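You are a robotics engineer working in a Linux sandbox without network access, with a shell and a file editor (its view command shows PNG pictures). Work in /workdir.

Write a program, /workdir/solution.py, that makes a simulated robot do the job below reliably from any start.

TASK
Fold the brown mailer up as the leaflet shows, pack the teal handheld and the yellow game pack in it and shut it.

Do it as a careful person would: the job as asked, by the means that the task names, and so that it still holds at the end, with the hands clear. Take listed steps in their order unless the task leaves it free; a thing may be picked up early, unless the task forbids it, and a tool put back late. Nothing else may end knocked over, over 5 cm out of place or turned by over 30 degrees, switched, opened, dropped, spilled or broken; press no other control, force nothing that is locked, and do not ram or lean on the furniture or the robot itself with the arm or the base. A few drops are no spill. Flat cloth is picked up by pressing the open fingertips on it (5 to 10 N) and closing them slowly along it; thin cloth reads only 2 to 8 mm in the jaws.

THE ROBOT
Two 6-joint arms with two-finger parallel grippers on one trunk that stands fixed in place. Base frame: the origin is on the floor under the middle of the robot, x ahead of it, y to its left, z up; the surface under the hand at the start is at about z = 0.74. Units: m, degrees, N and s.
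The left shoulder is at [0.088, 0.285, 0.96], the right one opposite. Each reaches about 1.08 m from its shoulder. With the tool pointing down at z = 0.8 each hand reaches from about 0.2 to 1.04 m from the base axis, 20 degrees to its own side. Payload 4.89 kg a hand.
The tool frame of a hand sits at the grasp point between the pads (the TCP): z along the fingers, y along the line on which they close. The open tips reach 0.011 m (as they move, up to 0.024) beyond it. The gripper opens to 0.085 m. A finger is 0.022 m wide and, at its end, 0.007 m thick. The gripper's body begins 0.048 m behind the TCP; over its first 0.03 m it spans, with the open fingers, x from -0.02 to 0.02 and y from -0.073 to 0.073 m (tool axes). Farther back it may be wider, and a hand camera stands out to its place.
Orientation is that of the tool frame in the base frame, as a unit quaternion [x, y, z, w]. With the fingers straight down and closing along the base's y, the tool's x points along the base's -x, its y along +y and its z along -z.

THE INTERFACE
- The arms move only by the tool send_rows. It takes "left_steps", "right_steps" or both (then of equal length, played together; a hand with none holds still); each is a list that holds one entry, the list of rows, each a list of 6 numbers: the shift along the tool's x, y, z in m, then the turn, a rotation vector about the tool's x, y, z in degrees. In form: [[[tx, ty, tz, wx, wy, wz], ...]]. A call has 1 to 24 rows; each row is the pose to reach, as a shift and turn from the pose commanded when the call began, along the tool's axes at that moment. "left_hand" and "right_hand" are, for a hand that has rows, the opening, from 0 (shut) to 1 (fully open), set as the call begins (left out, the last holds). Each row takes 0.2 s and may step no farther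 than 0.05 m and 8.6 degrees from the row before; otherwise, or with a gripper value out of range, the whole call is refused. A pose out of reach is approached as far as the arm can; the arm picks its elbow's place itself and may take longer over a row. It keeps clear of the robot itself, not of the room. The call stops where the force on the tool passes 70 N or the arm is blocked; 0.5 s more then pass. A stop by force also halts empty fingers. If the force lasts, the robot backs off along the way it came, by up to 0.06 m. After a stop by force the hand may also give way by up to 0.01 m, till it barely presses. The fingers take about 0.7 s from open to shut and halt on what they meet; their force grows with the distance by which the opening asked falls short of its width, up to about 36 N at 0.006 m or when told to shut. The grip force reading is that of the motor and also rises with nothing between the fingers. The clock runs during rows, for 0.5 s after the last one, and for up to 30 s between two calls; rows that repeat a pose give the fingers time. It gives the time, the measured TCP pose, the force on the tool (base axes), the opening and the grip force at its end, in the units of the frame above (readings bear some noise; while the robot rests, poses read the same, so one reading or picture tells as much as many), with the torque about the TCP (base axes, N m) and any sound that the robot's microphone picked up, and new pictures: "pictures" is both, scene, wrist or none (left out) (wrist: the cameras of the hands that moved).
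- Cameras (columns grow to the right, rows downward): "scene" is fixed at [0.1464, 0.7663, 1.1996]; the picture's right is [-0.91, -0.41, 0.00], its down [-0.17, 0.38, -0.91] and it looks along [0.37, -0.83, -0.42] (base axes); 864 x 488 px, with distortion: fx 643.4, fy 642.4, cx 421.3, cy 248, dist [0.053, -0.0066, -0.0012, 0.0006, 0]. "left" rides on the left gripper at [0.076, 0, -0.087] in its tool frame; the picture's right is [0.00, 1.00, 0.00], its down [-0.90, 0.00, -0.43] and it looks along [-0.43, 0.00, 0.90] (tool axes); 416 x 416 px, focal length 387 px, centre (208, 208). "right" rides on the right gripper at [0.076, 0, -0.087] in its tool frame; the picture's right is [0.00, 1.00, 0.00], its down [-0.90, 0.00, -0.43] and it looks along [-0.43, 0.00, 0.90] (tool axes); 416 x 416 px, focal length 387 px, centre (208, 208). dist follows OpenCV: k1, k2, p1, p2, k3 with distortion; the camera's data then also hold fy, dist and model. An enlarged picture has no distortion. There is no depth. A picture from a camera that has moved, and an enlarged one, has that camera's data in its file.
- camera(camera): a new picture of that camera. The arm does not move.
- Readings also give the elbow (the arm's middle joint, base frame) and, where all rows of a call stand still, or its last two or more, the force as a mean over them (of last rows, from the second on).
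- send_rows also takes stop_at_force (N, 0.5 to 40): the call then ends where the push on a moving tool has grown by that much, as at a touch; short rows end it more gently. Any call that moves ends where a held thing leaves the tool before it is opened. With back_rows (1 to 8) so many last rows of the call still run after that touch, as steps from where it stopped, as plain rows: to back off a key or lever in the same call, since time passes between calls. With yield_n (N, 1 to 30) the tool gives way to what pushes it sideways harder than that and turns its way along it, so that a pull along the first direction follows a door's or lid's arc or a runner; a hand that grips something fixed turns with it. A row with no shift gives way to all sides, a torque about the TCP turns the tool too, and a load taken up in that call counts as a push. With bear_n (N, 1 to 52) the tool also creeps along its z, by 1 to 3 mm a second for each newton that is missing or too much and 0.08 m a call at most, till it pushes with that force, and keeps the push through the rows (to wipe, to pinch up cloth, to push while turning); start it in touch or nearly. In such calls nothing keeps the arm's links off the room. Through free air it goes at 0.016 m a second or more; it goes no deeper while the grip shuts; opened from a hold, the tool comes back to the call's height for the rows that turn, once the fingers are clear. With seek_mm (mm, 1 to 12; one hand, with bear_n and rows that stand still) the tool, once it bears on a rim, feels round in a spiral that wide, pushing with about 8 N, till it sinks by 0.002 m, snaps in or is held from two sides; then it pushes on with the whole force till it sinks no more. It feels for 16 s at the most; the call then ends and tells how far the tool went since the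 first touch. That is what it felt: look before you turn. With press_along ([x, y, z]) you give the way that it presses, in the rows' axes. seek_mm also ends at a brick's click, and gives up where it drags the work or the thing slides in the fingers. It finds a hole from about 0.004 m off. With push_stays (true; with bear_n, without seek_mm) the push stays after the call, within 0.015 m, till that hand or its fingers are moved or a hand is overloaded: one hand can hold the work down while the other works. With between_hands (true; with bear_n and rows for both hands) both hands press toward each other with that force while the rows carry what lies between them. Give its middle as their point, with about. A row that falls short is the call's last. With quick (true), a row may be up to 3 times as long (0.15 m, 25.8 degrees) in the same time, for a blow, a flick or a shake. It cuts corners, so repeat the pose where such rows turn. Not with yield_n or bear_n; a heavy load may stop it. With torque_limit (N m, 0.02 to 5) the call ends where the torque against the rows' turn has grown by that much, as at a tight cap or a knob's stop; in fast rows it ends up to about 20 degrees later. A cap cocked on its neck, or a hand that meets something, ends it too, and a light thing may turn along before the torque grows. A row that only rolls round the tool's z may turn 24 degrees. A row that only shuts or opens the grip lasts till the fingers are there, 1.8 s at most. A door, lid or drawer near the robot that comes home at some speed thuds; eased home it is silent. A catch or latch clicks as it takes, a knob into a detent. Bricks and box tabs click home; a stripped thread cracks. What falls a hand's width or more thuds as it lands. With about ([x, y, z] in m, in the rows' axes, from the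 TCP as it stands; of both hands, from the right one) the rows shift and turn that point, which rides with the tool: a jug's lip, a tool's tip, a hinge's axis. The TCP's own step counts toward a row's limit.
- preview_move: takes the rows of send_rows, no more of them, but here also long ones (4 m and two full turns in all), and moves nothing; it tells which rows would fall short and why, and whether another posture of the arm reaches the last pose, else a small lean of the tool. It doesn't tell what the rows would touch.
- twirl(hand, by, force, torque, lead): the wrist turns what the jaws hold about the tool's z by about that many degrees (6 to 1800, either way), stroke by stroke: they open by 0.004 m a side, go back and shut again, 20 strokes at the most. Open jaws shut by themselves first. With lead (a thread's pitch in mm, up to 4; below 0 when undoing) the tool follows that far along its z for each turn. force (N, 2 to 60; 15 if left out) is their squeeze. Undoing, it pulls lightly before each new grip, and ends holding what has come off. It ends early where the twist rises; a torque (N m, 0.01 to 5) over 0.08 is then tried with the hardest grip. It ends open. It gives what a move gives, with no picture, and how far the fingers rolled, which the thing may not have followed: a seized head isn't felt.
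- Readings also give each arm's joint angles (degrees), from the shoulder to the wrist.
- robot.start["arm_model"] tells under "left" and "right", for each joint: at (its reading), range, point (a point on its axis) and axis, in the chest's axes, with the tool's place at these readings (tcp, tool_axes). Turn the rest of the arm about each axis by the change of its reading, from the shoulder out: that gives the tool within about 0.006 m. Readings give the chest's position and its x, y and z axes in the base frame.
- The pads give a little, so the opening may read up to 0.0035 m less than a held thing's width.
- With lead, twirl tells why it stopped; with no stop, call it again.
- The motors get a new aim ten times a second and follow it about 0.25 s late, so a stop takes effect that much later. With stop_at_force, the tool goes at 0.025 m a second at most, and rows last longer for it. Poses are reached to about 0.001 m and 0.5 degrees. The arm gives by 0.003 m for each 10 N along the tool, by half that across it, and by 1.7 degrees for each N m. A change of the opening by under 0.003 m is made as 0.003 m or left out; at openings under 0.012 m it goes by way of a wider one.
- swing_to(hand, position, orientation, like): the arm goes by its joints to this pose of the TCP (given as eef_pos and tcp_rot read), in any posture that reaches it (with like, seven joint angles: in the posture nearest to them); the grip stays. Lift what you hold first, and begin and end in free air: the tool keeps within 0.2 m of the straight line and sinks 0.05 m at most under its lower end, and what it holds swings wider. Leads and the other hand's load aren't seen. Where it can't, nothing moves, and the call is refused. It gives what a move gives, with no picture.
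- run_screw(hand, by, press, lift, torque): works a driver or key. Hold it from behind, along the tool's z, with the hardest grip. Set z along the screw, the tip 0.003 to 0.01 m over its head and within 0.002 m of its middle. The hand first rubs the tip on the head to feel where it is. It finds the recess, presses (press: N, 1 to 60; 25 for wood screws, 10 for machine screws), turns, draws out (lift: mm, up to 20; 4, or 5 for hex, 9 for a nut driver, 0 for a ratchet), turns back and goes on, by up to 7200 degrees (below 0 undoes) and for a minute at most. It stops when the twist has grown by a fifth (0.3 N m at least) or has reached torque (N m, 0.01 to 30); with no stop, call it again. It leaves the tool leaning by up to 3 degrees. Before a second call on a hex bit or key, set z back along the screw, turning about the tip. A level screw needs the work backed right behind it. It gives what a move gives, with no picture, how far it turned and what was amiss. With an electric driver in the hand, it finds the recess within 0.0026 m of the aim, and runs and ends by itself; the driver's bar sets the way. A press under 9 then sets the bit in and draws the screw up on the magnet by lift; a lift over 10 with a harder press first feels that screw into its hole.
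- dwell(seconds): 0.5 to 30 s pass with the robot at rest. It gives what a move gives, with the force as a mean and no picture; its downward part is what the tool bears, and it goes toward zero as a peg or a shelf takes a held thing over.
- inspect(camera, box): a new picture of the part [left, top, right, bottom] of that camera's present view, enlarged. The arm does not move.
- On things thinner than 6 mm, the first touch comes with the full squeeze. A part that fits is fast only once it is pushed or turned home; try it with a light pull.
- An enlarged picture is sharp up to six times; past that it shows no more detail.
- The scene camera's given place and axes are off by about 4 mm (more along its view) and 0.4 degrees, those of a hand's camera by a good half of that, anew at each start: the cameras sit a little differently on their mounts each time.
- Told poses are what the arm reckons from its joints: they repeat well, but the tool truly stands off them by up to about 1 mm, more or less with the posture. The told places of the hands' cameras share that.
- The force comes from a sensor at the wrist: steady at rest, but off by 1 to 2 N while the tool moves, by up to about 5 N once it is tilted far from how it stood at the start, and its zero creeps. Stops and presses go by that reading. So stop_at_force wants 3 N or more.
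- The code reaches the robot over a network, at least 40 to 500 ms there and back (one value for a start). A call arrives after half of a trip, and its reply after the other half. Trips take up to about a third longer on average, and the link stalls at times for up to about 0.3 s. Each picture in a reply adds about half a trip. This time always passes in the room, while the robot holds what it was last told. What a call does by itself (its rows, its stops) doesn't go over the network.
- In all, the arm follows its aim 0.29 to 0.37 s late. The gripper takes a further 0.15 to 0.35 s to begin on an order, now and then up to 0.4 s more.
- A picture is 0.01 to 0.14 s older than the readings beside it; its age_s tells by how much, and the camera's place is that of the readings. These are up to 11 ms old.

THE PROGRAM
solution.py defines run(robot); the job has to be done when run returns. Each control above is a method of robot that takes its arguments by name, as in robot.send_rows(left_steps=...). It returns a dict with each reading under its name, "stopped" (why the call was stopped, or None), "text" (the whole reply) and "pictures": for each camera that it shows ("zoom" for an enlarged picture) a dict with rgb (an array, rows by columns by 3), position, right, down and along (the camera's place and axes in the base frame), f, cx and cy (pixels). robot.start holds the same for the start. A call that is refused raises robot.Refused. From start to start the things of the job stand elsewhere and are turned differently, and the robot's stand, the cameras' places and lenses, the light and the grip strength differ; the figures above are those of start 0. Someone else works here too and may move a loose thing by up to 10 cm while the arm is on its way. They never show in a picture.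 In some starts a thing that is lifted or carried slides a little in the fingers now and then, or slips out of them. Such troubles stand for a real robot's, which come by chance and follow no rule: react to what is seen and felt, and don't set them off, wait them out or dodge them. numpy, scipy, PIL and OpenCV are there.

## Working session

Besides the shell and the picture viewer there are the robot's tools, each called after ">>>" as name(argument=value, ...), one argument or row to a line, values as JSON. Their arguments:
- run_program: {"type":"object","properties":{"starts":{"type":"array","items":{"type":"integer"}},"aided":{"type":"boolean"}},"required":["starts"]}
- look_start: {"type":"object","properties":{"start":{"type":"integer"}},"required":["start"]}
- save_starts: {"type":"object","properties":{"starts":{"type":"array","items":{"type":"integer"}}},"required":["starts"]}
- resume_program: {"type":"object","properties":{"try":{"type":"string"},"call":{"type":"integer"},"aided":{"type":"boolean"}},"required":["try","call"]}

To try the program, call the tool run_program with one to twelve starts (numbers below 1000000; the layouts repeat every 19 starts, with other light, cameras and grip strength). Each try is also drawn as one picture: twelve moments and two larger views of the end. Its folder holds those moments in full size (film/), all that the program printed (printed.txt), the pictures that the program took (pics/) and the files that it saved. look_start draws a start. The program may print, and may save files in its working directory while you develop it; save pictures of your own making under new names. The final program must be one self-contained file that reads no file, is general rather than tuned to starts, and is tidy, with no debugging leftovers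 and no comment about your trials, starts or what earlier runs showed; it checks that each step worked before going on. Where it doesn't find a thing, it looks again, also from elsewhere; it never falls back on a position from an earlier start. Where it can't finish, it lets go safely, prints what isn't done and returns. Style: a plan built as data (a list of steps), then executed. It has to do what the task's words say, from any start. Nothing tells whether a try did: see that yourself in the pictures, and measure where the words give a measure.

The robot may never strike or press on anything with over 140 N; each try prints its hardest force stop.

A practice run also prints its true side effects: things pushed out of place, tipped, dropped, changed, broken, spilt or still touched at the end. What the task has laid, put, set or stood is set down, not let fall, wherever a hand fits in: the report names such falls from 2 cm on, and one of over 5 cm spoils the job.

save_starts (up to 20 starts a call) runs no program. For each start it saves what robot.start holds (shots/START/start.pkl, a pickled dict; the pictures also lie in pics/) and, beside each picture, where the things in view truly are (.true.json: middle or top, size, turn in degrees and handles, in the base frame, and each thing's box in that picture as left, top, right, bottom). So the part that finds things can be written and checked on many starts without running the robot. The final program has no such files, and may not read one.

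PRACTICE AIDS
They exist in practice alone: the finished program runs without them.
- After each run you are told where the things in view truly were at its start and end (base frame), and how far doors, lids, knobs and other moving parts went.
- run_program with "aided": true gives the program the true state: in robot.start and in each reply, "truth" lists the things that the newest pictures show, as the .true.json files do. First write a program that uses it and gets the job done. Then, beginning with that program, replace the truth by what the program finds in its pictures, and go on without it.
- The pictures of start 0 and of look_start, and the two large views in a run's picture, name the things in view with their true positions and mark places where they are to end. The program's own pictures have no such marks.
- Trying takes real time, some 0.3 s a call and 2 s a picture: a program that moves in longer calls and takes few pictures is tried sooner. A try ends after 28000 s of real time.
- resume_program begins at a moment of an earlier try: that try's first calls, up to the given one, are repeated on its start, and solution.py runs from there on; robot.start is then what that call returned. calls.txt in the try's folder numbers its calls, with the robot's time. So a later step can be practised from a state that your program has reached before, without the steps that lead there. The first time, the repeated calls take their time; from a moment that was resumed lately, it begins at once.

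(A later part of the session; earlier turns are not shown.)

>>> run_program(
  starts=[100,101,102,103,104,105,106,107,108,109],
)

```text
start 100: the program ran to its end; ended at 677 s after 345 calls; force stops 0; side effects: none; picture: runs/071_start100/film.png
truly, at the start (base frame, m): brown mailer middle [0.368, 0.016, 0.741], turned -101.0 degrees; teal handheld middle [0.352, -0.268, 0.749], turned -179.0 degrees; brown mailer inside top [0.372, 0.015, 0.743], turned -101.0 degrees; yellow game pack middle [0.556, 0.242, 0.748], turned -100.0 degrees; brown mailer right lid wing middle [0.515, -0.122, 0.741], turned to 0.0 degrees (shut 90.0, open 0.0); brown mailer right back ear middle [0.428, -0.116, 0.741], turned to 0.0 degrees (shut 90.0, open 0.0); yellow cloth middle [0.54, -0.414, 0.756], its own corners [[0.515, -0.345, 0.741], [0.464, -0.428, 0.741], [0.594, -0.533, 0.741], [0.634, -0.355, 0.741]], 34% lying open; brown mailer right inner wall middle [0.33, -0.171, 0.741], turned to 0.0 degrees (shut 90.0, open 0.0); brown mailer lid middle [0.535, -0.018, 0.741], turned to -0.0 degrees (shut 90.0, open 0.0); brown mailer right wall top middle [0.337, -0.139, 0.741], turned to 0.0 degrees (shut 90.0, open 0.0); mailer leaflet middle [0.777, -0.074, 0.873], turned -81.0 degrees; brown mailer tuck flap middle [0.614, -0.034, 0.741], turned to -0.0 degrees (shut 90.0, open 0.0); brown mailer right outer wall middle [0.343, -0.107, 0.741], turned to -0.0 degrees (shut 90.0, open 0.0); brown mailer back wall middle [0.452, -0.001, 0.741], turned to -0.0 degrees (shut 90.0, open 0.0); brown mailer left lid wing middle [0.557, 0.086, 0.741], turned to 0.0 degrees (shut 90.0, open 0.0); brown mailer left inner wall middle [0.406, 0.203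, 0.741], turned to 0.0 degrees (shut 90.0, open 0.0)
truly, at the end (base frame, m): brown mailer middle [0.415, 0.02, 0.741], turned -90.0 degrees; teal handheld middle [0.443, 0.021, 0.752], turned -90.0 degrees; brown mailer inside top [0.419, 0.02, 0.743], turned -90.0 degrees; yellow game pack middle [0.389, 0.035, 0.751], turned -91.0 degrees; brown mailer left wall top middle [0.415, 0.113, 0.8], turned to 91.3 degrees (shut 90.0, open 0.0); brown mailer right wall top middle [0.414, -0.072, 0.801], turned to 88.4 degrees (shut 90.0, open 0.0); brown mailer right front ear middle [0.382, -0.072, 0.77], turned to 89.5 degrees (shut 90.0, open 0.0); brown mailer left lid wing middle [0.415, 0.103, 0.777], turned to 95.6 degrees (shut 90.0, open 0.0); brown mailer right lid wing middle [0.415, -0.063, 0.777], turned to 94.1 degrees (shut 90.0, open 0.0); brown mailer lid middle [0.415, 0.02, 0.798], turned to 91.2 degrees (shut 90.0, open 0.0); brown mailer left outer wall middle [0.415, 0.116, 0.771], turned to 89.5 degrees (shut 90.0, open 0.0); brown mailer right outer wall middle [0.414, -0.076, 0.771], turned to 89.5 degrees (shut 90.0, open 0.0); brown mailer left inner wall middle [0.415, 0.109, 0.771], turned to 88.0 degrees (shut 90.0, open 0.0); brown mailer right inner wall middle [0.414, -0.069, 0.772], turned to 90.9 degrees (shut 90.0, open 0.0); brown mailer front wall middle [0.358, 0.02, 0.771], turned to 89.3 degrees (shut 90.0, open 0.0); brown mailer tuck flap middle [0.361, 0.02, 0.77], turned to 88.3 degrees (shut 90.0, open 0.0)
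truly, parts that move: brown mailer right lid wing turns from 90 (shut) to 0 (open) degrees: 0 at the start, 0 to 163.6 on the way, 94.1 at the end; brown mailer right back ear turns from 90 (shut) to 0 (open) degrees: 0 at the start, -58.9 to 149.2 on the way, 89.5 at the end; brown mailer right inner wall turns from 90 (shut) to 0 (open) degrees: 0 at the start, 0 to 132.2 on the way, 90.9 at the end; brown mailer lid turns from 90 (shut) to 0 (open) degrees: -0 at the start, -56.4 to 91.2 on the way, 91.2 at the end; brown mailer right wall top turns from 90 (shut) to 0 (open) degrees: 0 at the start, -0.5 to 90.9 on the way, 88.4 at the end; brown mailer tuck flap turns from 90 (shut) to 0 (open) degrees: -0 at the start, -13.7 to 117 on the way, 88.3 at the end; brown mailer right outer wall turns from 90 (shut) to 0 (open) degrees: -0 at the start, -0.1 to 90.4 on the way, 89.5 at the end; brown mailer back wall turns from 90 (shut) to 0 (open) degrees: -0 at the start, -0 to 155.1 on the way, 91.2 at the end
The mailer is folded, packed and shut.

start 101: the program ran to its end; ended at 840 s after 354 calls; force stops 0; side effects: none; picture: runs/071_start101/film.png
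truly, at the start (base frame, m): brown mailer middle [0.384, 0.05, 0.741], turned -71.0 degrees; teal handheld middle [0.58, -0.196, 0.749], turned -48.0 degrees; brown mailer inside top [0.388, 0.051, 0.743], turned -71.0 degrees; yellow game pack middle [0.572, 0.311, 0.748], turned -104.0 degrees; brown mailer right inner wall middle [0.446, -0.131, 0.741], turned to 0.0 degrees (shut 90.0, open 0.0); brown mailer right back ear middle [0.502, -0.034, 0.741], turned to 0.0 degrees (shut 90.0, open 0.0); brown mailer right wall top middle [0.435, -0.1, 0.741], turned to 0.0 degrees (shut 90.0, open 0.0); brown mailer right outer wall middle [0.425, -0.069, 0.741], turned to -0.0 degrees (shut 90.0, open 0.0); brown mailer right lid wing middle [0.581, 0.005, 0.741], turned to 0.0 degrees (shut 90.0, open 0.0); brown mailer right front ear middle [0.342, -0.088, 0.741], turned to -0.0 degrees (shut 90.0, open 0.0); yellow cloth middle [0.54, -0.364, 0.756], its own corners [[0.515, -0.295, 0.741], [0.464, -0.378, 0.741], [0.594, -0.483, 0.741], [0.634, -0.305, 0.741]], 34% lying open; brown mailer back wall middle [0.466, 0.078, 0.741], turned to -0.0 degrees (shut 90.0, open 0.0); brown mailer lid middle [0.546, 0.105, 0.741], turned to -0.0 degrees (shut 90.0, open 0.0); door lever middle [1.022, 0.611, 1.021], turned to -0.0 degrees (shut 0.0, open 40.0); brown mailer tuck flap middle [0.622, 0.131, 0.741], turned to -0.0 degrees (shut 90.0, open 0.0); brown mailer front wall middle [0.303, 0.022, 0.741], turned to 0.0 degrees (shut 90.0, open 0.0)
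truly, at the end (base frame, m): brown mailer middle [0.417, 0.029, 0.741], turned -90.0 degrees; teal handheld middle [0.446, 0.034, 0.752], turned 90.0 degrees; brown mailer inside top [0.421, 0.029, 0.743], turned -90.0 degrees; yellow game pack middle [0.394, 0.043, 0.751], turned -90.0 degrees; brown mailer right wall top middle [0.418, -0.063, 0.8], turned to 91.7 degrees (shut 90.0, open 0.0); brown mailer left wall top middle [0.417, 0.122, 0.8], turned to 93.0 degrees (shut 90.0, open 0.0); brown mailer right front ear middle [0.386, -0.064, 0.77], turned to 89.5 degrees (shut 90.0, open 0.0); brown mailer right lid wing middle [0.418, -0.053, 0.777], turned to 96.4 degrees (shut 90.0, open 0.0); brown mailer left lid wing middle [0.417, 0.111, 0.777], turned to 96.2 degrees (shut 90.0, open 0.0); brown mailer lid middle [0.418, 0.029, 0.798], turned to 91.3 degrees (shut 90.0, open 0.0); brown mailer right outer wall middle [0.418, -0.067, 0.771], turned to 89.5 degrees (shut 90.0, open 0.0); brown mailer left outer wall middle [0.417, 0.125, 0.771], turned to 89.5 degrees (shut 90.0, open 0.0); brown mailer right inner wall middle [0.418, -0.06, 0.771], turned to 87.6 degrees (shut 90.0, open 0.0); brown mailer left inner wall middle [0.417, 0.118, 0.771], turned to 86.3 degrees (shut 90.0, open 0.0); brown mailer front wall middle [0.36, 0.029, 0.771], turned to 89.3 degrees (shut 90.0, open 0.0); brown mailer tuck flap middle [0.363, 0.029, 0.77], turned to 88.2 degrees (shut 90.0, open 0.0)
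truly, parts that move: brown mailer right inner wall turns from 90 (shut) to 0 (open) degrees: 0 at the start, 0 to 133.1 on the way, 87.6 at the end; brown mailer right back ear turns from 90 (shut) to 0 (open) degrees: 0 at the start, -50.8 to 149.8 on the way, 89.5 at the end; brown mailer right wall top turns from 90 (shut) to 0 (open) degrees: 0 at the start, -0.7 to 94.3 on the way, 91.7 at the end; brown mailer right outer wall turns from 90 (shut) to 0 (open) degrees: -0 at the start, -0 to 90.5 on the way, 89.5 at the end; brown mailer right lid wing turns from 90 (shut) to 0 (open) degrees: 0 at the start, 0 to 166.4 on the way, 96.4 at the end; brown mailer right front ear turns from 90 (shut) to 0 (open) degrees: -0 at the start, -44.1 to 150.7 on the way, 89.5 at the end; brown mailer back wall turns from 90 (shut) to 0 (open) degrees: -0 at the start, -0 to 152.7 on the way, 91.1 at the end; brown mailer lid turns from 90 (shut) to 0 (open) degrees: -0 at the start, -55.8 to 91.3 on the way, 91.3 at the end
The mailer is folded, packed and shut.

start 102: the program ran to its end; ended at 794 s after 352 calls; force stops 0; side effects: none; picture: runs/071_start102/film.png
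truly, at the start (base frame, m): brown mailer middle [0.386, 0.003, 0.741], turned -97.0 degrees; teal handheld middle [0.615, -0.2, 0.749], turned 21.0 degrees; brown mailer inside top [0.39, 0.002, 0.743], turned -97.0 degrees; yellow game pack middle [0.522, 0.257, 0.748], turned -34.0 degrees; brown mailer right lid wing middle [0.543, -0.123, 0.741], turned to 0.0 degrees (shut 90.0, open 0.0); mailer leaflet middle [0.846, -0.083, 0.873], turned -85.0 degrees; brown mailer left lid wing middle [0.568, 0.088, 0.741], turned to 0.0 degrees (shut 90.0, open 0.0); brown mailer tuck flap middle [0.635, -0.027, 0.741], turned to -0.0 degrees (shut 90.0, open 0.0); brown mailer left back ear middle [0.484, 0.109, 0.741], turned to 0.0 degrees (shut 90.0, open 0.0); yellow cloth middle [0.64, -0.414, 0.756], its own corners [[0.615, -0.345, 0.741], [0.564, -0.428, 0.741], [0.694, -0.533, 0.741], [0.734, -0.355, 0.741]], 34% lying open; brown mailer right back ear middle [0.456, -0.124, 0.741], turned to 0.0 degrees (shut 90.0, open 0.0); brown mailer lid middle [0.555, -0.018, 0.741], turned to -0.0 degrees (shut 90.0, open 0.0); brown mailer left inner wall middle [0.408, 0.192, 0.741], turned to 0.0 degrees (shut 90.0, open 0.0); brown mailer left wall top middle [0.405, 0.16, 0.741], turned to 0.0 degrees (shut 90.0, open 0.0); brown mailer back wall middle [0.471, -0.008, 0.741], turned to -0.0 degrees (shut 90.0, open 0.0); brown mailer left outer wall middle [0.401, 0.127, 0.741], turned to -0.0 degrees (shut 90.0, open 0.0)
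truly, at the end (base frame, m): brown mailer middle [0.417, -0.004, 0.741], turned -89.0 degrees; teal handheld middle [0.445, -0.002, 0.752], turned 91.0 degrees; brown mailer inside top [0.421, -0.004, 0.743], turned -89.0 degrees; yellow game pack middle [0.392, 0.009, 0.751], turned -89.0 degrees; brown mailer left wall top middle [0.415, 0.089, 0.8], turned to 93.0 degrees (shut 90.0, open 0.0); brown mailer right wall top middle [0.419, -0.096, 0.8], turned to 91.6 degrees (shut 90.0, open 0.0); brown mailer left front ear middle [0.383, 0.088, 0.77], turned to 89.5 degrees (shut 90.0, open 0.0); brown mailer right front ear middle [0.387, -0.097, 0.77], turned to 89.5 degrees (shut 90.0, open 0.0); brown mailer left lid wing middle [0.415, 0.079, 0.777], turned to 93.9 degrees (shut 90.0, open 0.0); brown mailer right lid wing middle [0.419, -0.086, 0.777], turned to 95.0 degrees (shut 90.0, open 0.0); brown mailer lid middle [0.417, -0.004, 0.798], turned to 91.2 degrees (shut 90.0, open 0.0); brown mailer left outer wall middle [0.415, 0.092, 0.771], turned to 89.5 degrees (shut 90.0, open 0.0); brown mailer left inner wall middle [0.415, 0.085, 0.771], turned to 86.3 degrees (shut 90.0, open 0.0); brown mailer right outer wall middle [0.419, -0.1, 0.771], turned to 89.5 degrees (shut 90.0, open 0.0); brown mailer right inner wall middle [0.419, -0.093, 0.771], turned to 87.7 degrees (shut 90.0, open 0.0); brown mailer front wall middle [0.36, -0.005, 0.771], turned to 89.2 degrees (shut 90.0, open 0.0)
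truly, parts that move: brown mailer right lid wing turns from 90 (shut) to 0 (open) degrees: 0 at the start, 0 to 166.3 on the way, 95 at the end; brown mailer left lid wing turns from 90 (shut) to 0 (open) degrees: 0 at the start, 0 to 165.2 on the way, 93.9 at the end; brown mailer tuck flap turns from 90 (shut) to 0 (open) degrees: -0 at the start, -13.9 to 119.6 on the way, 88.3 at the end; brown mailer left back ear turns from 90 (shut) to 0 (open) degrees: 0 at the start, -54 to 155.2 on the way, 89.5 at the end; brown mailer right back ear turns from 90 (shut) to 0 (open) degrees: 0 at the start, -54 to 152 on the way, 89.5 at the end; brown mailer lid turns from 90 (shut) to 0 (open) degrees: -0 at the start, -56.2 to 91.2 on the way, 91.2 at the end; brown mailer left inner wall turns from 90 (shut) to 0 (open) degrees: 0 at the start, 0 to 140.7 on the way, 86.3 at the end; brown mailer left wall top turns from 90 (shut) to 0 (open) degrees: 0 at the start, 0 to 94.5 on the way, 93 at the end
The mailer is folded, packed and shut.

start 103: the program ran to its end; ended at 800 s after 385 calls; force stops 0; side effects: none; picture: runs/071_start103/film.png
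truly, at the start (base frame, m): brown mailer middle [0.336, -0.041, 0.741], turned -54.0 degrees; teal handheld middle [0.535, -0.207, 0.749], turned -121.0 degrees; brown mailer inside top [0.339, -0.038, 0.743], turned -54.0 degrees; yellow game pack middle [0.552, 0.238, 0.748], turned 55.0 degrees; yellow cloth middle [0.54, -0.414, 0.756], its own corners [[0.515, -0.345, 0.741], [0.464, -0.428, 0.741], [0.594, -0.533, 0.741], [0.634, -0.355, 0.741]], 34% lying open; brown mailer right inner wall middle [0.449, -0.194, 0.741], turned to 0.0 degrees (shut 90.0, open 0.0); mailer leaflet middle [0.808, -0.04, 0.873], turned -105.0 degrees; brown mailer right wall top middle [0.43, -0.168, 0.741], turned to 0.0 degrees (shut 90.0, open 0.0); brown mailer right back ear middle [0.474, -0.085, 0.741], turned to 0.0 degrees (shut 90.0, open 0.0); brown mailer tuck flap middle [0.538, 0.108, 0.741], turned to -0.0 degrees (shut 90.0, open 0.0); brown mailer right outer wall middle [0.41, -0.142, 0.741], turned to -0.0 degrees (shut 90.0, open 0.0); brown mailer right lid wing middle [0.537, -0.025, 0.741], turned to 0.0 degrees (shut 90.0, open 0.0); brown mailer left lid wing middle [0.411, 0.146, 0.741], turned to 0.0 degrees (shut 90.0, open 0.0); brown mailer lid middle [0.473, 0.06, 0.741], turned to -0.0 degrees (shut 90.0, open 0.0); brown mailer right front ear middle [0.337, -0.185, 0.741], turned to -0.0 degrees (shut 90.0, open 0.0); brown mailer left back ear middle [0.335, 0.104, 0.741], turned to 0.0 degrees (shut 90.0, open 0.0)
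truly, at the end (base frame, m): brown mailer middle [0.416, 0.007, 0.741], turned -90.0 degrees; teal handheld middle [0.445, 0.006, 0.752], turned -90.0 degrees; brown mailer inside top [0.42, 0.007, 0.743], turned -90.0 degrees; yellow game pack middle [0.392, 0.019, 0.751], turned 89.0 degrees; brown mailer left wall top middle [0.416, 0.099, 0.8], turned to 92.5 degrees (shut 90.0, open 0.0); brown mailer right wall top middle [0.416, -0.086, 0.8], turned to 91.1 degrees (shut 90.0, open 0.0); brown mailer right front ear middle [0.384, -0.086, 0.77], turned to 89.5 degrees (shut 90.0, open 0.0); brown mailer left lid wing middle [0.416, 0.089, 0.777], turned to 96.4 degrees (shut 90.0, open 0.0); brown mailer right lid wing middle [0.417, -0.076, 0.777], turned to 95.4 degrees (shut 90.0, open 0.0); brown mailer lid middle [0.416, 0.007, 0.798], turned to 91.1 degrees (shut 90.0, open 0.0); brown mailer left outer wall middle [0.416, 0.103, 0.771], turned to 89.5 degrees (shut 90.0, open 0.0); brown mailer right outer wall middle [0.416, -0.089, 0.771], turned to 89.5 degrees (shut 90.0, open 0.0); brown mailer left inner wall middle [0.416, 0.096, 0.771], turned to 86.8 degrees (shut 90.0, open 0.0); brown mailer right inner wall middle [0.416, -0.082, 0.771], turned to 88.3 degrees (shut 90.0, open 0.0); brown mailer front wall middle [0.359, 0.007, 0.771], turned to 89.1 degrees (shut 90.0, open 0.0); brown mailer tuck flap middle [0.362, 0.007, 0.77], turned to 88.4 degrees (shut 90.0, open 0.0)
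truly, parts that move: brown mailer right inner wall turns from 90 (shut) to 0 (open) degrees: 0 at the start, 0 to 130.7 on the way, 88.3 at the end; brown mailer right wall top turns from 90 (shut) to 0 (open) degrees: 0 at the start, -0.6 to 94.5 on the way, 91.1 at the end; brown mailer right back ear turns from 90 (shut) to 0 (open) degrees: 0 at the start, -41.3 to 150.6 on the way, 89.5 at the end; brown mailer tuck flap turns from 90 (shut) to 0 (open) degrees: -0 at the start, -16.3 to 121.7 on the way, 88.4 at the end; brown mailer right outer wall turns from 90 (shut) to 0 (open) degrees: -0 at the start, -0 to 90.4 on the way, 89.5 at the end; brown mailer right lid wing turns from 90 (shut) to 0 (open) degrees: 0 at the start, 0 to 165.3 on the way, 95.4 at the end; brown mailer left lid wing turns from 90 (shut) to 0 (open) degrees: 0 at the start, 0 to 166.7 on the way, 96.4 at the end; brown mailer lid turns from 90 (shut) to 0 (open) degrees: -0 at the start, -56.3 to 91.1 on the way, 91.1 at the end
Trying to roll the right side wall in and lock it: the tabs have not clicked home
The mailer is folded, packed and shut.

start 104: the program ran to its end; ended at 833 s after 373 calls; force stops 0; side effects: none; picture: runs/071_start104/film.png
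truly, at the start (base frame, m): brown mailer middle [0.318, 0.065, 0.741], turned -70.0 degrees; teal handheld middle [0.526, -0.209, 0.749], turned -174.0 degrees; brown mailer inside top [0.322, 0.066, 0.743], turned -70.0 degrees; yellow game pack middle [0.491, 0.326, 0.748], turned 88.0 degrees; yellow cloth middle [0.54, -0.364, 0.756], its own corners [[0.515, -0.295, 0.741], [0.464, -0.378, 0.741], [0.594, -0.483, 0.741], [0.634, -0.305, 0.741]], 34% lying open; brown mailer left lid wing middle [0.442, 0.223, 0.741], turned to 0.0 degrees (shut 90.0, open 0.0); brown mailer tuck flap middle [0.554, 0.151, 0.741], turned to -0.0 degrees (shut 90.0, open 0.0); mailer leaflet middle [0.8, 0.05, 0.873], turned -98.0 degrees; brown mailer right inner wall middle [0.383, -0.114, 0.741], turned to 0.0 degrees (shut 90.0, open 0.0); brown mailer right lid wing middle [0.515, 0.024, 0.741], turned to 0.0 degrees (shut 90.0, open 0.0); brown mailer lid middle [0.478, 0.123, 0.741], turned to -0.0 degrees (shut 90.0, open 0.0); brown mailer right back ear middle [0.438, -0.016, 0.741], turned to 0.0 degrees (shut 90.0, open 0.0); brown mailer right wall top middle [0.372, -0.084, 0.741], turned to 0.0 degrees (shut 90.0, open 0.0); brown mailer left back ear middle [0.357, 0.204, 0.741], turned to 0.0 degrees (shut 90.0, open 0.0); brown mailer right outer wall middle [0.361, -0.053, 0.741], turned to -0.0 degrees (shut 90.0, open 0.0); brown mailer back wall middle [0.399, 0.094, 0.741], turned to -0.0 degrees (shut 90.0, open 0.0)
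truly, at the end (base frame, m): brown mailer middle [0.419, 0.029, 0.741], turned -90.0 degrees; teal handheld middle [0.447, 0.029, 0.752], turned -90.0 degrees; brown mailer inside top [0.423, 0.029, 0.743], turned -90.0 degrees; yellow game pack middle [0.396, 0.043, 0.751], turned 89.0 degrees; brown mailer left wall top middle [0.418, 0.122, 0.8], turned to 93.3 degrees (shut 90.0, open 0.0); brown mailer right wall top middle [0.419, -0.064, 0.8], turned to 92.5 degrees (shut 90.0, open 0.0); brown mailer right front ear middle [0.387, -0.064, 0.77], turned to 89.5 degrees (shut 90.0, open 0.0); brown mailer left lid wing middle [0.419, 0.11, 0.777], turned to 97.9 degrees (shut 90.0, open 0.0); brown mailer right lid wing middle [0.42, -0.053, 0.777], turned to 96.3 degrees (shut 90.0, open 0.0); brown mailer lid middle [0.419, 0.029, 0.798], turned to 91.4 degrees (shut 90.0, open 0.0); brown mailer left outer wall middle [0.418, 0.125, 0.771], turned to 89.5 degrees (shut 90.0, open 0.0); brown mailer right outer wall middle [0.419, -0.067, 0.771], turned to 89.5 degrees (shut 90.0, open 0.0); brown mailer right inner wall middle [0.419, -0.06, 0.771], turned to 86.8 degrees (shut 90.0, open 0.0); brown mailer left inner wall middle [0.418, 0.118, 0.771], turned to 86.0 degrees (shut 90.0, open 0.0); brown mailer front wall middle [0.362, 0.029, 0.771], turned to 89.3 degrees (shut 90.0, open 0.0); brown mailer tuck flap middle [0.365, 0.029, 0.77], turned to 88.1 degrees (shut 90.0, open 0.0)
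truly, parts that move: brown mailer left lid wing turns from 90 (shut) to 0 (open) degrees: 0 at the start, 0 to 169.5 on the way, 97.9 at the end; brown mailer tuck flap turns from 90 (shut) to 0 (open) degrees: -0 at the start, -13.9 to 120.1 on the way, 88.1 at the end; brown mailer right inner wall turns from 90 (shut) to 0 (open) degrees: 0 at the start, 0 to 131.4 on the way, 86.8 at the end; brown mailer right lid wing turns from 90 (shut) to 0 (open) degrees: 0 at the start, 0 to 167.8 on the way, 96.3 at the end; brown mailer lid turns from 90 (shut) to 0 (open) degrees: -0 at the start, -55.5 to 91.4 on the way, 91.4 at the end; brown mailer right back ear turns from 90 (shut) to 0 (open) degrees: 0 at the start, -49.8 to 150.9 on the way, 89.5 at the end; brown mailer right wall top turns from 90 (shut) to 0 (open) degrees: 0 at the start, -0.7 to 94.4 on the way, 92.5 at the end; brown mailer left back ear turns from 90 (shut) to 0 (open) degrees: 0 at the start, -49.8 to 156.5 on the way, 89.5 at the end
The mailer is folded, packed and shut.

start 105: the program ran to its end; ended at 736 s after 351 calls; force stops 0; side effects: none; picture: runs/071_start105/film.png
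truly, at the start (base frame, m): brown mailer middle [0.481, 0.012, 0.741], turned -78.0 degrees; teal handheld middle [0.656, -0.191, 0.749], turned -31.0 degrees; brown mailer inside top [0.485, 0.013, 0.743], turned -78.0 degrees; yellow game pack middle [0.567, 0.295, 0.748], turned -133.0 degrees; yellow cloth middle [0.69, -0.364, 0.756], its own corners [[0.665, -0.295, 0.741], [0.614, -0.378, 0.741], [0.744, -0.483, 0.741], [0.784, -0.305, 0.741]], 34% lying open; brown mailer left lid wing middle [0.627, 0.151, 0.741], turned to 0.0 degrees (shut 90.0, open 0.0); brown mailer right inner wall middle [0.52, -0.175, 0.741], turned to 0.0 degrees (shut 90.0, open 0.0); brown mailer right back ear middle [0.588, -0.086, 0.741], turned to 0.0 degrees (shut 90.0, open 0.0); brown mailer right wall top middle [0.514, -0.143, 0.741], turned to 0.0 degrees (shut 90.0, open 0.0); brown mailer left back ear middle [0.54, 0.144, 0.741], turned to 0.0 degrees (shut 90.0, open 0.0); brown mailer right lid wing middle [0.671, -0.057, 0.741], turned to 0.0 degrees (shut 90.0, open 0.0); brown mailer right outer wall middle [0.507, -0.111, 0.741], turned to -0.0 degrees (shut 90.0, open 0.0); brown mailer tuck flap middle [0.727, 0.063, 0.741], turned to -0.0 degrees (shut 90.0, open 0.0); brown mailer left inner wall middle [0.442, 0.198, 0.741], turned to 0.0 degrees (shut 90.0, open 0.0); brown mailer lid middle [0.648, 0.047, 0.741], turned to -0.0 degrees (shut 90.0, open 0.0); brown mailer left wall top middle [0.449, 0.167, 0.741], turned to 0.0 degrees (shut 90.0, open 0.0)
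truly, at the end (base frame, m): brown mailer middle [0.488, 0.008, 0.741], turned -90.0 degrees; teal handheld middle [0.516, 0.008, 0.752], turned 90.0 degrees; brown mailer inside top [0.492, 0.008, 0.743], turned -90.0 degrees; yellow game pack middle [0.464, 0.023, 0.751], turned -90.0 degrees; brown mailer left wall top middle [0.487, 0.101, 0.8], turned to 92.9 degrees (shut 90.0, open 0.0); brown mailer right wall top middle [0.488, -0.084, 0.8], turned to 92.6 degrees (shut 90.0, open 0.0); brown mailer right front ear middle [0.456, -0.084, 0.77], turned to 89.5 degrees (shut 90.0, open 0.0); brown mailer right lid wing middle [0.489, -0.074, 0.777], turned to 95.8 degrees (shut 90.0, open 0.0); brown mailer left lid wing middle [0.488, 0.09, 0.777], turned to 96.8 degrees (shut 90.0, open 0.0); brown mailer lid middle [0.488, 0.008, 0.798], turned to 91.5 degrees (shut 90.0, open 0.0); brown mailer left outer wall middle [0.487, 0.104, 0.771], turned to 89.5 degrees (shut 90.0, open 0.0); brown mailer right outer wall middle [0.488, -0.088, 0.771], turned to 89.5 degrees (shut 90.0, open 0.0); brown mailer right inner wall middle [0.488, -0.08, 0.771], turned to 86.7 degrees (shut 90.0, open 0.0); brown mailer left inner wall middle [0.487, 0.097, 0.771], turned to 86.4 degrees (shut 90.0, open 0.0); brown mailer front wall middle [0.431, 0.008, 0.771], turned to 89.3 degrees (shut 90.0, open 0.0); brown mailer tuck flap middle [0.434, 0.008, 0.77], turned to 88.1 degrees (shut 90.0, open 0.0)
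truly, parts that move: brown mailer left lid wing turns from 90 (shut) to 0 (open) degrees: 0 at the start, 0 to 167.5 on the way, 96.8 at the end; brown mailer right inner wall turns from 90 (shut) to 0 (open) degrees: 0 at the start, 0 to 133 on the way, 86.7 at the end; brown mailer right back ear turns from 90 (shut) to 0 (open) degrees: 0 at the start, -52.8 to 151.6 on the way, 89.5 at the end; brown mailer right wall top turns from 90 (shut) to 0 (open) degrees: 0 at the start, -0.5 to 94.3 on the way, 92.6 at the end; brown mailer left back ear turns from 90 (shut) to 0 (open) degrees: 0 at the start, -52.8 to 157.6 on the way, 89.5 at the end; brown mailer right lid wing turns from 90 (shut) to 0 (open) degrees: 0 at the start, 0 to 166.5 on the way, 95.8 at the end; brown mailer right outer wall turns from 90 (shut) to 0 (open) degrees: -0 at the start, -0.1 to 90.5 on the way, 89.5 at the end; brown mailer tuck flap turns from 90 (shut) to 0 (open) degrees: -0 at the start, -15.8 to 119.6 on the way, 88.1 at the end
The mailer is folded, packed and shut.

start 106: the program ran to its end; ended at 703 s after 348 calls; force stops 0; side effects: none; picture: runs/071_start106/film.png
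truly, at the start (base frame, m): brown mailer middle [0.475, -0.055, 0.741], turned -106.0 degrees; teal handheld middle [0.457, -0.325, 0.749], turned -146.0 degrees; brown mailer inside top [0.479, -0.057, 0.743], turned -106.0 degrees; yellow game pack middle [0.687, 0.176, 0.748], turned -161.0 degrees; brown mailer left inner wall middle [0.528, 0.128, 0.741], turned to 0.0 degrees (shut 90.0, open 0.0); brown mailer left wall top middle [0.519, 0.097, 0.741], turned to 0.0 degrees (shut 90.0, open 0.0); brown mailer left outer wall middle [0.51, 0.065, 0.741], turned to -0.0 degrees (shut 90.0, open 0.0); brown mailer left back ear middle [0.589, 0.034, 0.741], turned to 0.0 degrees (shut 90.0, open 0.0); brown mailer left front ear middle [0.426, 0.081, 0.741], turned to -0.0 degrees (shut 90.0, open 0.0); brown mailer left lid wing middle [0.669, -0.001, 0.741], turned to 0.0 degrees (shut 90.0, open 0.0); yellow cloth middle [0.64, -0.463, 0.756], its own corners [[0.615, -0.395, 0.741], [0.564, -0.478, 0.741], [0.694, -0.583, 0.741], [0.734, -0.405, 0.741]], 34% lying open; brown mailer back wall middle [0.558, -0.079, 0.741], turned to -0.0 degrees (shut 90.0, open 0.0); brown mailer front wall middle [0.392, -0.032, 0.741], turned to 0.0 degrees (shut 90.0, open 0.0); brown mailer lid middle [0.639, -0.103, 0.741], turned to -0.0 degrees (shut 90.0, open 0.0); brown mailer right lid wing middle [0.61, -0.205, 0.741], turned to 0.0 degrees (shut 90.0, open 0.0); brown mailer right back ear middle [0.524, -0.192, 0.741], turned to 0.0 degrees (shut 90.0, open 0.0)
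truly, at the end (base frame, m): brown mailer middle [0.47, -0.012, 0.741], turned -90.0 degrees; teal handheld middle [0.499, -0.013, 0.752], turned -90.0 degrees; brown mailer inside top [0.474, -0.012, 0.743], turned -90.0 degrees; yellow game pack middle [0.446, 0.002, 0.751], turned -91.0 degrees; brown mailer right wall top middle [0.47, -0.104, 0.8], turned to 92.6 degrees (shut 90.0, open 0.0); brown mailer left wall top middle [0.471, 0.081, 0.8], turned to 92.5 degrees (shut 90.0, open 0.0); brown mailer right front ear middle [0.438, -0.104, 0.77], turned to 89.5 degrees (shut 90.0, open 0.0); brown mailer right lid wing middle [0.47, -0.095, 0.777], turned to 93.7 degrees (shut 90.0, open 0.0); brown mailer left lid wing middle [0.471, 0.071, 0.777], turned to 95.1 degrees (shut 90.0, open 0.0); brown mailer lid middle [0.471, -0.012, 0.798], turned to 91.1 degrees (shut 90.0, open 0.0); brown mailer right outer wall middle [0.47, -0.108, 0.771], turned to 89.5 degrees (shut 90.0, open 0.0); brown mailer right inner wall middle [0.47, -0.101, 0.771], turned to 86.7 degrees (shut 90.0, open 0.0); brown mailer left outer wall middle [0.471, 0.084, 0.771], turned to 89.5 degrees (shut 90.0, open 0.0); brown mailer left inner wall middle [0.471, 0.077, 0.771], turned to 86.8 degrees (shut 90.0, open 0.0); brown mailer front wall middle [0.413, -0.012, 0.771], turned to 89.1 degrees (shut 90.0, open 0.0); brown mailer tuck flap middle [0.416, -0.012, 0.77], turned to 88.4 degrees (shut 90.0, open 0.0)
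truly, parts that move: brown mailer left inner wall turns from 90 (shut) to 0 (open) degrees: 0 at the start, 0 to 138.2 on the way, 86.8 at the end; brown mailer left wall top turns from 90 (shut) to 0 (open) degrees: 0 at the start, 0 to 94.1 on the way, 92.5 at the end; brown mailer left outer wall turns from 90 (shut) to 0 (open) degrees: -0 at the start, -0.1 to 90.5 on the way, 89.5 at the end; brown mailer left back ear turns from 90 (shut) to 0 (open) degrees: 0 at the start, -57.5 to 156.3 on the way, 90.1 at the end; brown mailer left front ear turns from 90 (shut) to 0 (open) degrees: -0 at the start, -39.4 to 154.3 on the way, 89.5 at the end; brown mailer left lid wing turns from 90 (shut) to 0 (open) degrees: 0 at the start, 0 to 166.6 on the way, 95.1 at the end; brown mailer back wall turns from 90 (shut) to 0 (open) degrees: -0 at the start, -0 to 154.6 on the way, 91.3 at the end; brown mailer front wall turns from 90 (shut) to 0 (open) degrees: 0 at the start, 0 to 149.6 on the way, 89.1 at the end
The mailer is folded, packed and shut.

start 107: the program ran to its end; ended at 748 s after 372 calls; force stops 0; side effects: none; picture: runs/071_start107/film.png
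truly, at the start (base frame, m): brown mailer middle [0.448, 0.027, 0.741], turned -62.0 degrees; teal handheld middle [0.571, -0.239, 0.749], turned -87.0 degrees; brown mailer inside top [0.451, 0.029, 0.743], turned -62.0 degrees; yellow game pack middle [0.455, 0.257, 0.748], turned 134.0 degrees; brown mailer left lid wing middle [0.55, 0.201, 0.741], turned to 0.0 degrees (shut 90.0, open 0.0); brown mailer tuck flap middle [0.67, 0.144, 0.741], turned to -0.0 degrees (shut 90.0, open 0.0); brown mailer lid middle [0.599, 0.107, 0.741], turned to -0.0 degrees (shut 90.0, open 0.0); brown mailer right inner wall middle [0.537, -0.142, 0.741], turned to 0.0 degrees (shut 90.0, open 0.0); brown mailer right wall top middle [0.522, -0.113, 0.741], turned to 0.0 degrees (shut 90.0, open 0.0); brown mailer left back ear middle [0.468, 0.17, 0.741], turned to 0.0 degrees (shut 90.0, open 0.0); brown mailer right outer wall middle [0.506, -0.084, 0.741], turned to -0.0 degrees (shut 90.0, open 0.0); brown mailer back wall middle [0.524, 0.067, 0.741], turned to -0.0 degrees (shut 90.0, open 0.0); brown mailer right front ear middle [0.428, -0.116, 0.741], turned to -0.0 degrees (shut 90.0, open 0.0); brown mailer right back ear middle [0.578, -0.037, 0.741], turned to 0.0 degrees (shut 90.0, open 0.0); brown mailer right lid wing middle [0.649, 0.013, 0.741], turned to 0.0 degrees (shut 90.0, open 0.0); brown mailer left outer wall middle [0.389, 0.138, 0.741], turned to -0.0 degrees (shut 90.0, open 0.0)
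truly, at the end (base frame, m): brown mailer middle [0.457, 0.029, 0.741], turned -90.0 degrees; teal handheld middle [0.486, 0.03, 0.752], turned -90.0 degrees; brown mailer inside top [0.461, 0.029, 0.743], turned -90.0 degrees; yellow game pack middle [0.434, 0.042, 0.751], turned 90.0 degrees; brown mailer right wall top middle [0.457, -0.064, 0.8], turned to 92.3 degrees (shut 90.0, open 0.0); brown mailer left wall top middle [0.457, 0.122, 0.8], turned to 94.9 degrees (shut 90.0, open 0.0); brown mailer right front ear middle [0.425, -0.064, 0.77], turned to 89.5 degrees (shut 90.0, open 0.0); brown mailer right lid wing middle [0.458, -0.054, 0.777], turned to 94.8 degrees (shut 90.0, open 0.0); brown mailer left lid wing middle [0.458, 0.111, 0.777], turned to 97.1 degrees (shut 90.0, open 0.0); brown mailer lid middle [0.458, 0.029, 0.798], turned to 91.3 degrees (shut 90.0, open 0.0); brown mailer right outer wall middle [0.457, -0.067, 0.771], turned to 89.5 degrees (shut 90.0, open 0.0); brown mailer left outer wall middle [0.457, 0.125, 0.771], turned to 89.6 degrees (shut 90.0, open 0.0); brown mailer right inner wall middle [0.457, -0.06, 0.771], turned to 87.0 degrees (shut 90.0, open 0.0); brown mailer left inner wall middle [0.457, 0.118, 0.771], turned to 85.4 degrees (shut 90.0, open 0.0); brown mailer front wall middle [0.4, 0.029, 0.771], turned to 89.3 degrees (shut 90.0, open 0.0); brown mailer tuck flap middle [0.403, 0.029, 0.77], turned to 88.2 degrees (shut 90.0, open 0.0)
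truly, parts that move: brown mailer left lid wing turns from 90 (shut) to 0 (open) degrees: 0 at the start, 0 to 169.2 on the way, 97.1 at the end; brown mailer tuck flap turns from 90 (shut) to 0 (open) degrees: -0 at the start, -16.6 to 120.1 on the way, 88.2 at the end; brown mailer lid turns from 90 (shut) to 0 (open) degrees: -0 at the start, -56.3 to 91.3 on the way, 91.3 at the end; brown mailer right inner wall turns from 90 (shut) to 0 (open) degrees: 0 at the start, 0 to 132 on the way, 87 at the end; brown mailer right wall top turns from 90 (shut) to 0 (open) degrees: 0 at the start, -0.5 to 94.5 on the way, 92.3 at the end; brown mailer left back ear turns from 90 (shut) to 0 (open) degrees: 0 at the start, -52.9 to 158.2 on the way, 89.5 at the end; brown mailer right outer wall turns from 90 (shut) to 0 (open) degrees: -0 at the start, -0.1 to 90.4 on the way, 89.5 at the end; brown mailer back wall turns from 90 (shut) to 0 (open) degrees: -0 at the start, -0 to 153.3 on the way, 91.1 at the end
The mailer is folded, packed and shut.

start 108: the program ran to its end; ended at 873 s after 387 calls; force stops 0; side effects: none; picture: runs/071_start108/film.png
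truly, at the start (base frame, m): brown mailer middle [0.354, 0.041, 0.741], turned -101.0 degrees; teal handheld middle [0.58, -0.167, 0.749], turned -17.0 degrees; brown mailer inside top [0.358, 0.04, 0.743], turned -101.0 degrees; yellow game pack middle [0.541, 0.215, 0.748], turned 55.0 degrees; yellow cloth middle [0.59, -0.363, 0.756], its own corners [[0.565, -0.295, 0.741], [0.514, -0.378, 0.741], [0.644, -0.483, 0.741], [0.684, -0.305, 0.741]], 34% lying open; brown mailer left lid wing middle [0.543, 0.112, 0.741], turned to 0.0 degrees (shut 90.0, open 0.0); brown mailer left back ear middle [0.46, 0.14, 0.741], turned to 0.0 degrees (shut 90.0, open 0.0); brown mailer left inner wall middle [0.39, 0.228, 0.741], turned to 0.0 degrees (shut 90.0, open 0.0); brown mailer left wall top middle [0.384, 0.196, 0.741], turned to 0.0 degrees (shut 90.0, open 0.0); mailer leaflet middle [0.79, 0.048, 0.873], turned -84.0 degrees; brown mailer left outer wall middle [0.378, 0.164, 0.741], turned to -0.0 degrees (shut 90.0, open 0.0); brown mailer right lid wing middle [0.502, -0.096, 0.741], turned to 0.0 degrees (shut 90.0, open 0.0); brown mailer lid middle [0.522, 0.008, 0.741], turned to -0.0 degrees (shut 90.0, open 0.0); brown mailer tuck flap middle [0.601, -0.007, 0.741], turned to -0.0 degrees (shut 90.0, open 0.0); brown mailer back wall middle [0.439, 0.024, 0.741], turned to -0.0 degrees (shut 90.0, open 0.0); brown mailer left front ear middle [0.293, 0.172, 0.741], turned to -0.0 degrees (shut 90.0, open 0.0)
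truly, at the end (base frame, m): brown mailer middle [0.419, 0.02, 0.741], turned -89.0 degrees; teal handheld middle [0.448, 0.02, 0.752], turned 91.0 degrees; brown mailer inside top [0.423, 0.02, 0.743], turned -89.0 degrees; yellow game pack middle [0.396, 0.034, 0.751], turned 90.0 degrees; brown mailer left wall top middle [0.418, 0.113, 0.8], turned to 93.4 degrees (shut 90.0, open 0.0); brown mailer right wall top middle [0.421, -0.072, 0.8], turned to 92.6 degrees (shut 90.0, open 0.0); brown mailer right front ear middle [0.389, -0.073, 0.77], turned to 89.5 degrees (shut 90.0, open 0.0); brown mailer right lid wing middle [0.421, -0.062, 0.777], turned to 96.5 degrees (shut 90.0, open 0.0); brown mailer left lid wing middle [0.419, 0.102, 0.777], turned to 96.5 degrees (shut 90.0, open 0.0); brown mailer lid middle [0.42, 0.02, 0.798], turned to 91.1 degrees (shut 90.0, open 0.0); brown mailer left outer wall middle [0.418, 0.116, 0.771], turned to 89.5 degrees (shut 90.0, open 0.0); brown mailer right outer wall middle [0.421, -0.076, 0.771], turned to 89.5 degrees (shut 90.0, open 0.0); brown mailer right inner wall middle [0.421, -0.069, 0.771], turned to 86.7 degrees (shut 90.0, open 0.0); brown mailer left inner wall middle [0.418, 0.109, 0.771], turned to 85.9 degrees (shut 90.0, open 0.0); brown mailer front wall middle [0.363, 0.02, 0.771], turned to 89.1 degrees (shut 90.0, open 0.0); brown mailer tuck flap middle [0.366, 0.02, 0.77], turned to 88.4 degrees (shut 90.0, open 0.0)
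truly, parts that move: brown mailer left lid wing turns from 90 (shut) to 0 (open) degrees: 0 at the start, 0 to 167.9 on the way, 96.5 at the end; brown mailer left back ear turns from 90 (shut) to 0 (open) degrees: 0 at the start, -53.3 to 160.8 on the way, 89.5 at the end; brown mailer left inner wall turns from 90 (shut) to 0 (open) degrees: 0 at the start, 0 to 138.6 on the way, 85.9 at the end; brown mailer left wall top turns from 90 (shut) to 0 (open) degrees: 0 at the start, 0 to 94.6 on the way, 93.4 at the end; brown mailer left outer wall turns from 90 (shut) to 0 (open) degrees: -0 at the start, -0.1 to 90.5 on the way, 89.5 at the end; brown mailer right lid wing turns from 90 (shut) to 0 (open) degrees: 0 at the start, 0 to 167.4 on the way, 96.5 at the end; brown mailer lid turns from 90 (shut) to 0 (open) degrees: -0 at the start, -54.8 to 91.1 on the way, 91.1 at the end; brown mailer tuck flap turns from 90 (shut) to 0 (open) degrees: -0 at the start, -12.9 to 121.8 on the way, 88.4 at the end
The mailer is folded, packed and shut.

start 109: the program ran to its end; ended at 804 s after 347 calls; force stops 0; side effects: none; picture: runs/071_start109/film.png
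truly, at the start (base frame, m): brown mailer middle [0.326, -0.036, 0.741], turned -95.0 degrees; teal handheld middle [0.498, -0.307, 0.749], turned -24.0 degrees; brown mailer inside top [0.33, -0.036, 0.743], turned -95.0 degrees; yellow game pack middle [0.59, 0.147, 0.748], turned 130.0 degrees; yellow cloth middle [0.54, -0.464, 0.756], its own corners [[0.515, -0.395, 0.741], [0.464, -0.478, 0.741], [0.594, -0.583, 0.741], [0.634, -0.405, 0.741]], 34% lying open; brown mailer left lid wing middle [0.506, 0.054, 0.741], turned to 0.0 degrees (shut 90.0, open 0.0); mailer leaflet middle [0.778, -0.095, 0.873], turned -94.0 degrees; brown mailer right lid wing middle [0.487, -0.157, 0.741], turned to 0.0 degrees (shut 90.0, open 0.0); brown mailer left back ear middle [0.421, 0.073, 0.741], turned to 0.0 degrees (shut 90.0, open 0.0); brown mailer tuck flap middle [0.576, -0.059, 0.741], turned to -0.0 degrees (shut 90.0, open 0.0); brown mailer right back ear middle [0.399, -0.161, 0.741], turned to 0.0 degrees (shut 90.0, open 0.0); brown mailer left inner wall middle [0.343, 0.154, 0.741], turned to 0.0 degrees (shut 90.0, open 0.0); brown mailer left wall top middle [0.34, 0.122, 0.741], turned to 0.0 degrees (shut 90.0, open 0.0); brown mailer lid middle [0.495, -0.052, 0.741], turned to -0.0 degrees (shut 90.0, open 0.0)
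truly, at the end (base frame, m): brown mailer middle [0.419, -0.032, 0.741], turned -90.0 degrees; teal handheld middle [0.448, -0.031, 0.752], turned 90.0 degrees; brown mailer inside top [0.423, -0.032, 0.743], turned -90.0 degrees; yellow game pack middle [0.395, -0.016, 0.751], turned 89.0 degrees; brown mailer right wall top middle [0.418, -0.124, 0.801], turned to 90.4 degrees (shut 90.0, open 0.0); brown mailer left wall top middle [0.42, 0.061, 0.8], turned to 93.0 degrees (shut 90.0, open 0.0); brown mailer right front ear middle [0.387, -0.124, 0.77], turned to 89.5 degrees (shut 90.0, open 0.0); brown mailer right lid wing middle [0.419, -0.114, 0.777], turned to 95.6 degrees (shut 90.0, open 0.0); brown mailer left lid wing middle [0.421, 0.051, 0.777], turned to 94.5 degrees (shut 90.0, open 0.0); brown mailer lid middle [0.42, -0.032, 0.798], turned to 91.5 degrees (shut 90.0, open 0.0); brown mailer right outer wall middle [0.418, -0.128, 0.771], turned to 89.5 degrees (shut 90.0, open 0.0); brown mailer left outer wall middle [0.42, 0.064, 0.771], turned to 89.5 degrees (shut 90.0, open 0.0); brown mailer right inner wall middle [0.418, -0.121, 0.771], turned to 88.9 degrees (shut 90.0, open 0.0); brown mailer left inner wall middle [0.42, 0.057, 0.771], turned to 86.3 degrees (shut 90.0, open 0.0); brown mailer front wall middle [0.362, -0.031, 0.771], turned to 89.3 degrees (shut 90.0, open 0.0); brown mailer tuck flap middle [0.365, -0.031, 0.77], turned to 88.1 degrees (shut 90.0, open 0.0)
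truly, parts that move: brown mailer left lid wing turns from 90 (shut) to 0 (open) degrees: 0 at the start, 0 to 163.7 on the way, 94.5 at the end; brown mailer right lid wing turns from 90 (shut) to 0 (open) degrees: 0 at the start, 0 to 165.2 on the way, 95.6 at the end; brown mailer left back ear turns from 90 (shut) to 0 (open) degrees: 0 at the start, -52.9 to 156.2 on the way, 89.5 at the end; brown mailer tuck flap turns from 90 (shut) to 0 (open) degrees: -0 at the start, -13.3 to 117.7 on the way, 88.1 at the end; brown mailer right back ear turns from 90 (shut) to 0 (open) degrees: 0 at the start, -52.9 to 149.9 on the way, 89.5 at the end; brown mailer left inner wall turns from 90 (shut) to 0 (open) degrees: 0 at the start, 0 to 140.1 on the way, 86.3 at the end; brown mailer left wall top turns from 90 (shut) to 0 (open) degrees: 0 at the start, 0 to 94.4 on the way, 93 at the end; brown mailer lid turns from 90 (shut) to 0 (open) degrees: -0 at the start, -56.8 to 91.5 on the way, 91.5 at the end
The mailer is folded, packed and shut.
```

View /workdir/runs/071_start103/film.png

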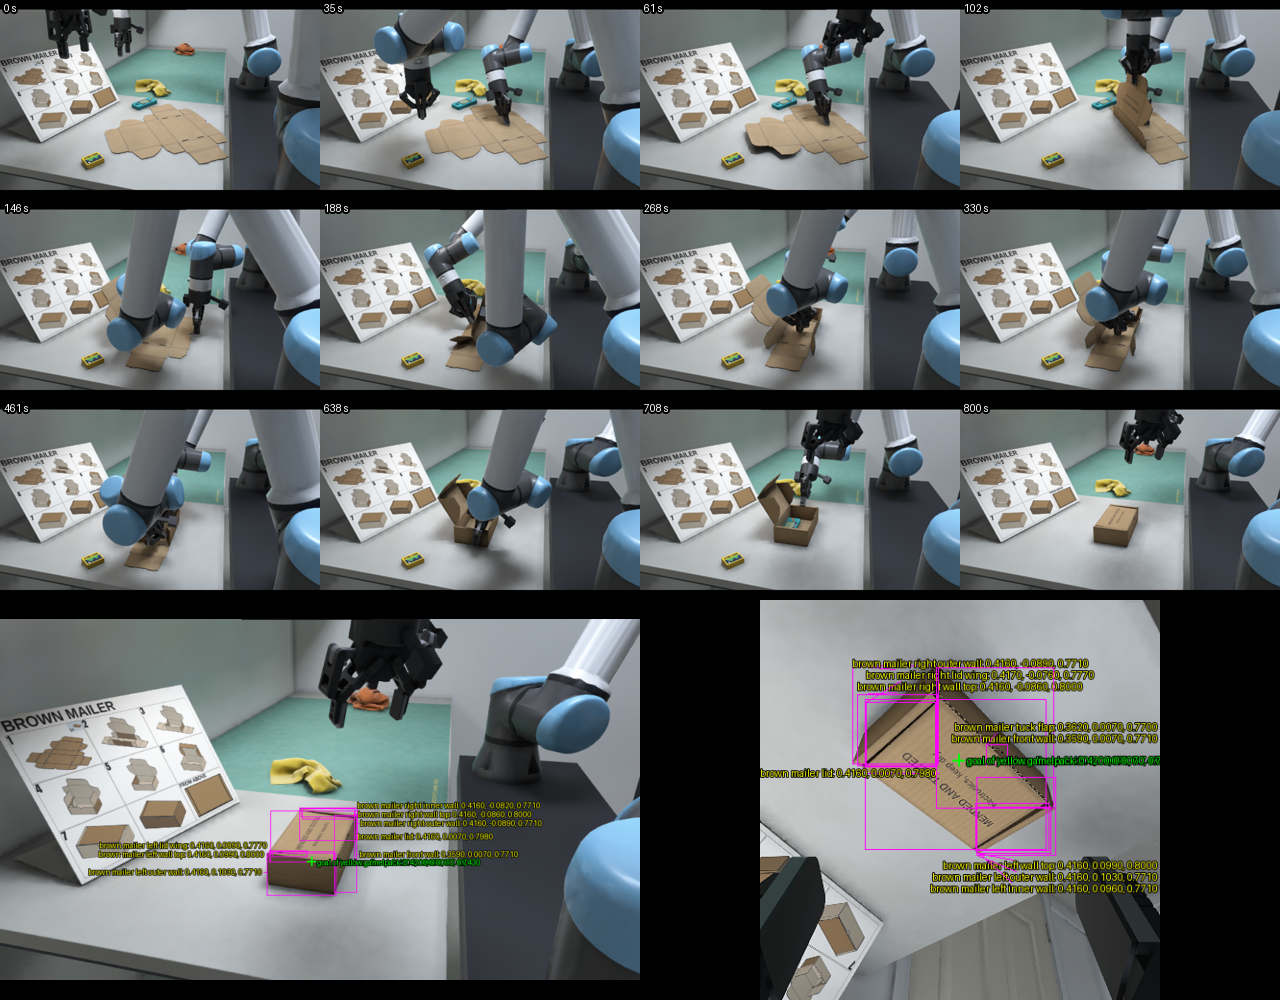

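```bash
cd /workdir; cp solution.py final_071.py; ls runs/071_start100/film; for s in 100 101 102 103 104 105 106 107 108 109; do echo -n "$s: "; ls runs/071_start$s/pics | tail -1; done; cat dev/mont.py
```

```text
00_0s.png
01_21s.png
02_63s.png
03_88s.png
04_116s.png
05_149s.png
06_218s.png
07_274s.png
08_341s.png
09_432s.png
10_601s.png
11_677s.png
100: 391_right.png
101: 403_right.png
102: 401_right.png
103: 435_right.png
104: 423_right.png
105: 400_right.png
106: 396_right.png
107: 421_right.png
108: 438_right.png
109: 397_right.png
import sys
from PIL import Image, ImageDraw
out=sys.argv[1]; cols=int(sys.argv[2]); w=int(sys.argv[3]); fs=sys.argv[4:]
ims=[Image.open(f).convert('RGB') for f in fs]
ims=[i.resize((w,int(i.size[1]*w/i.size[0])),Image.LANCZOS) for i in ims]
h=max(i.size[1] for i in ims)
W=Image.new('RGB',(w*cols,h*((len(ims)+cols-1)//cols)))
for j,i in enumerate(ims):
    ImageDraw.Draw(i).text((3,3),fs[j].split('/')[-1],fill=(255,0,0))
    W.paste(i,((j%cols)*w,(j//cols)*h))
W.save(out)
```

```bash
cd /workdir; python3 dev/mont.py tmp/v.png 5 250 $(for s in 100 101 102 103 104 105 106 107 108 109; do ls runs/071_start$s/pics/*.png | tail -1; done)
```

```text
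(no output)
```

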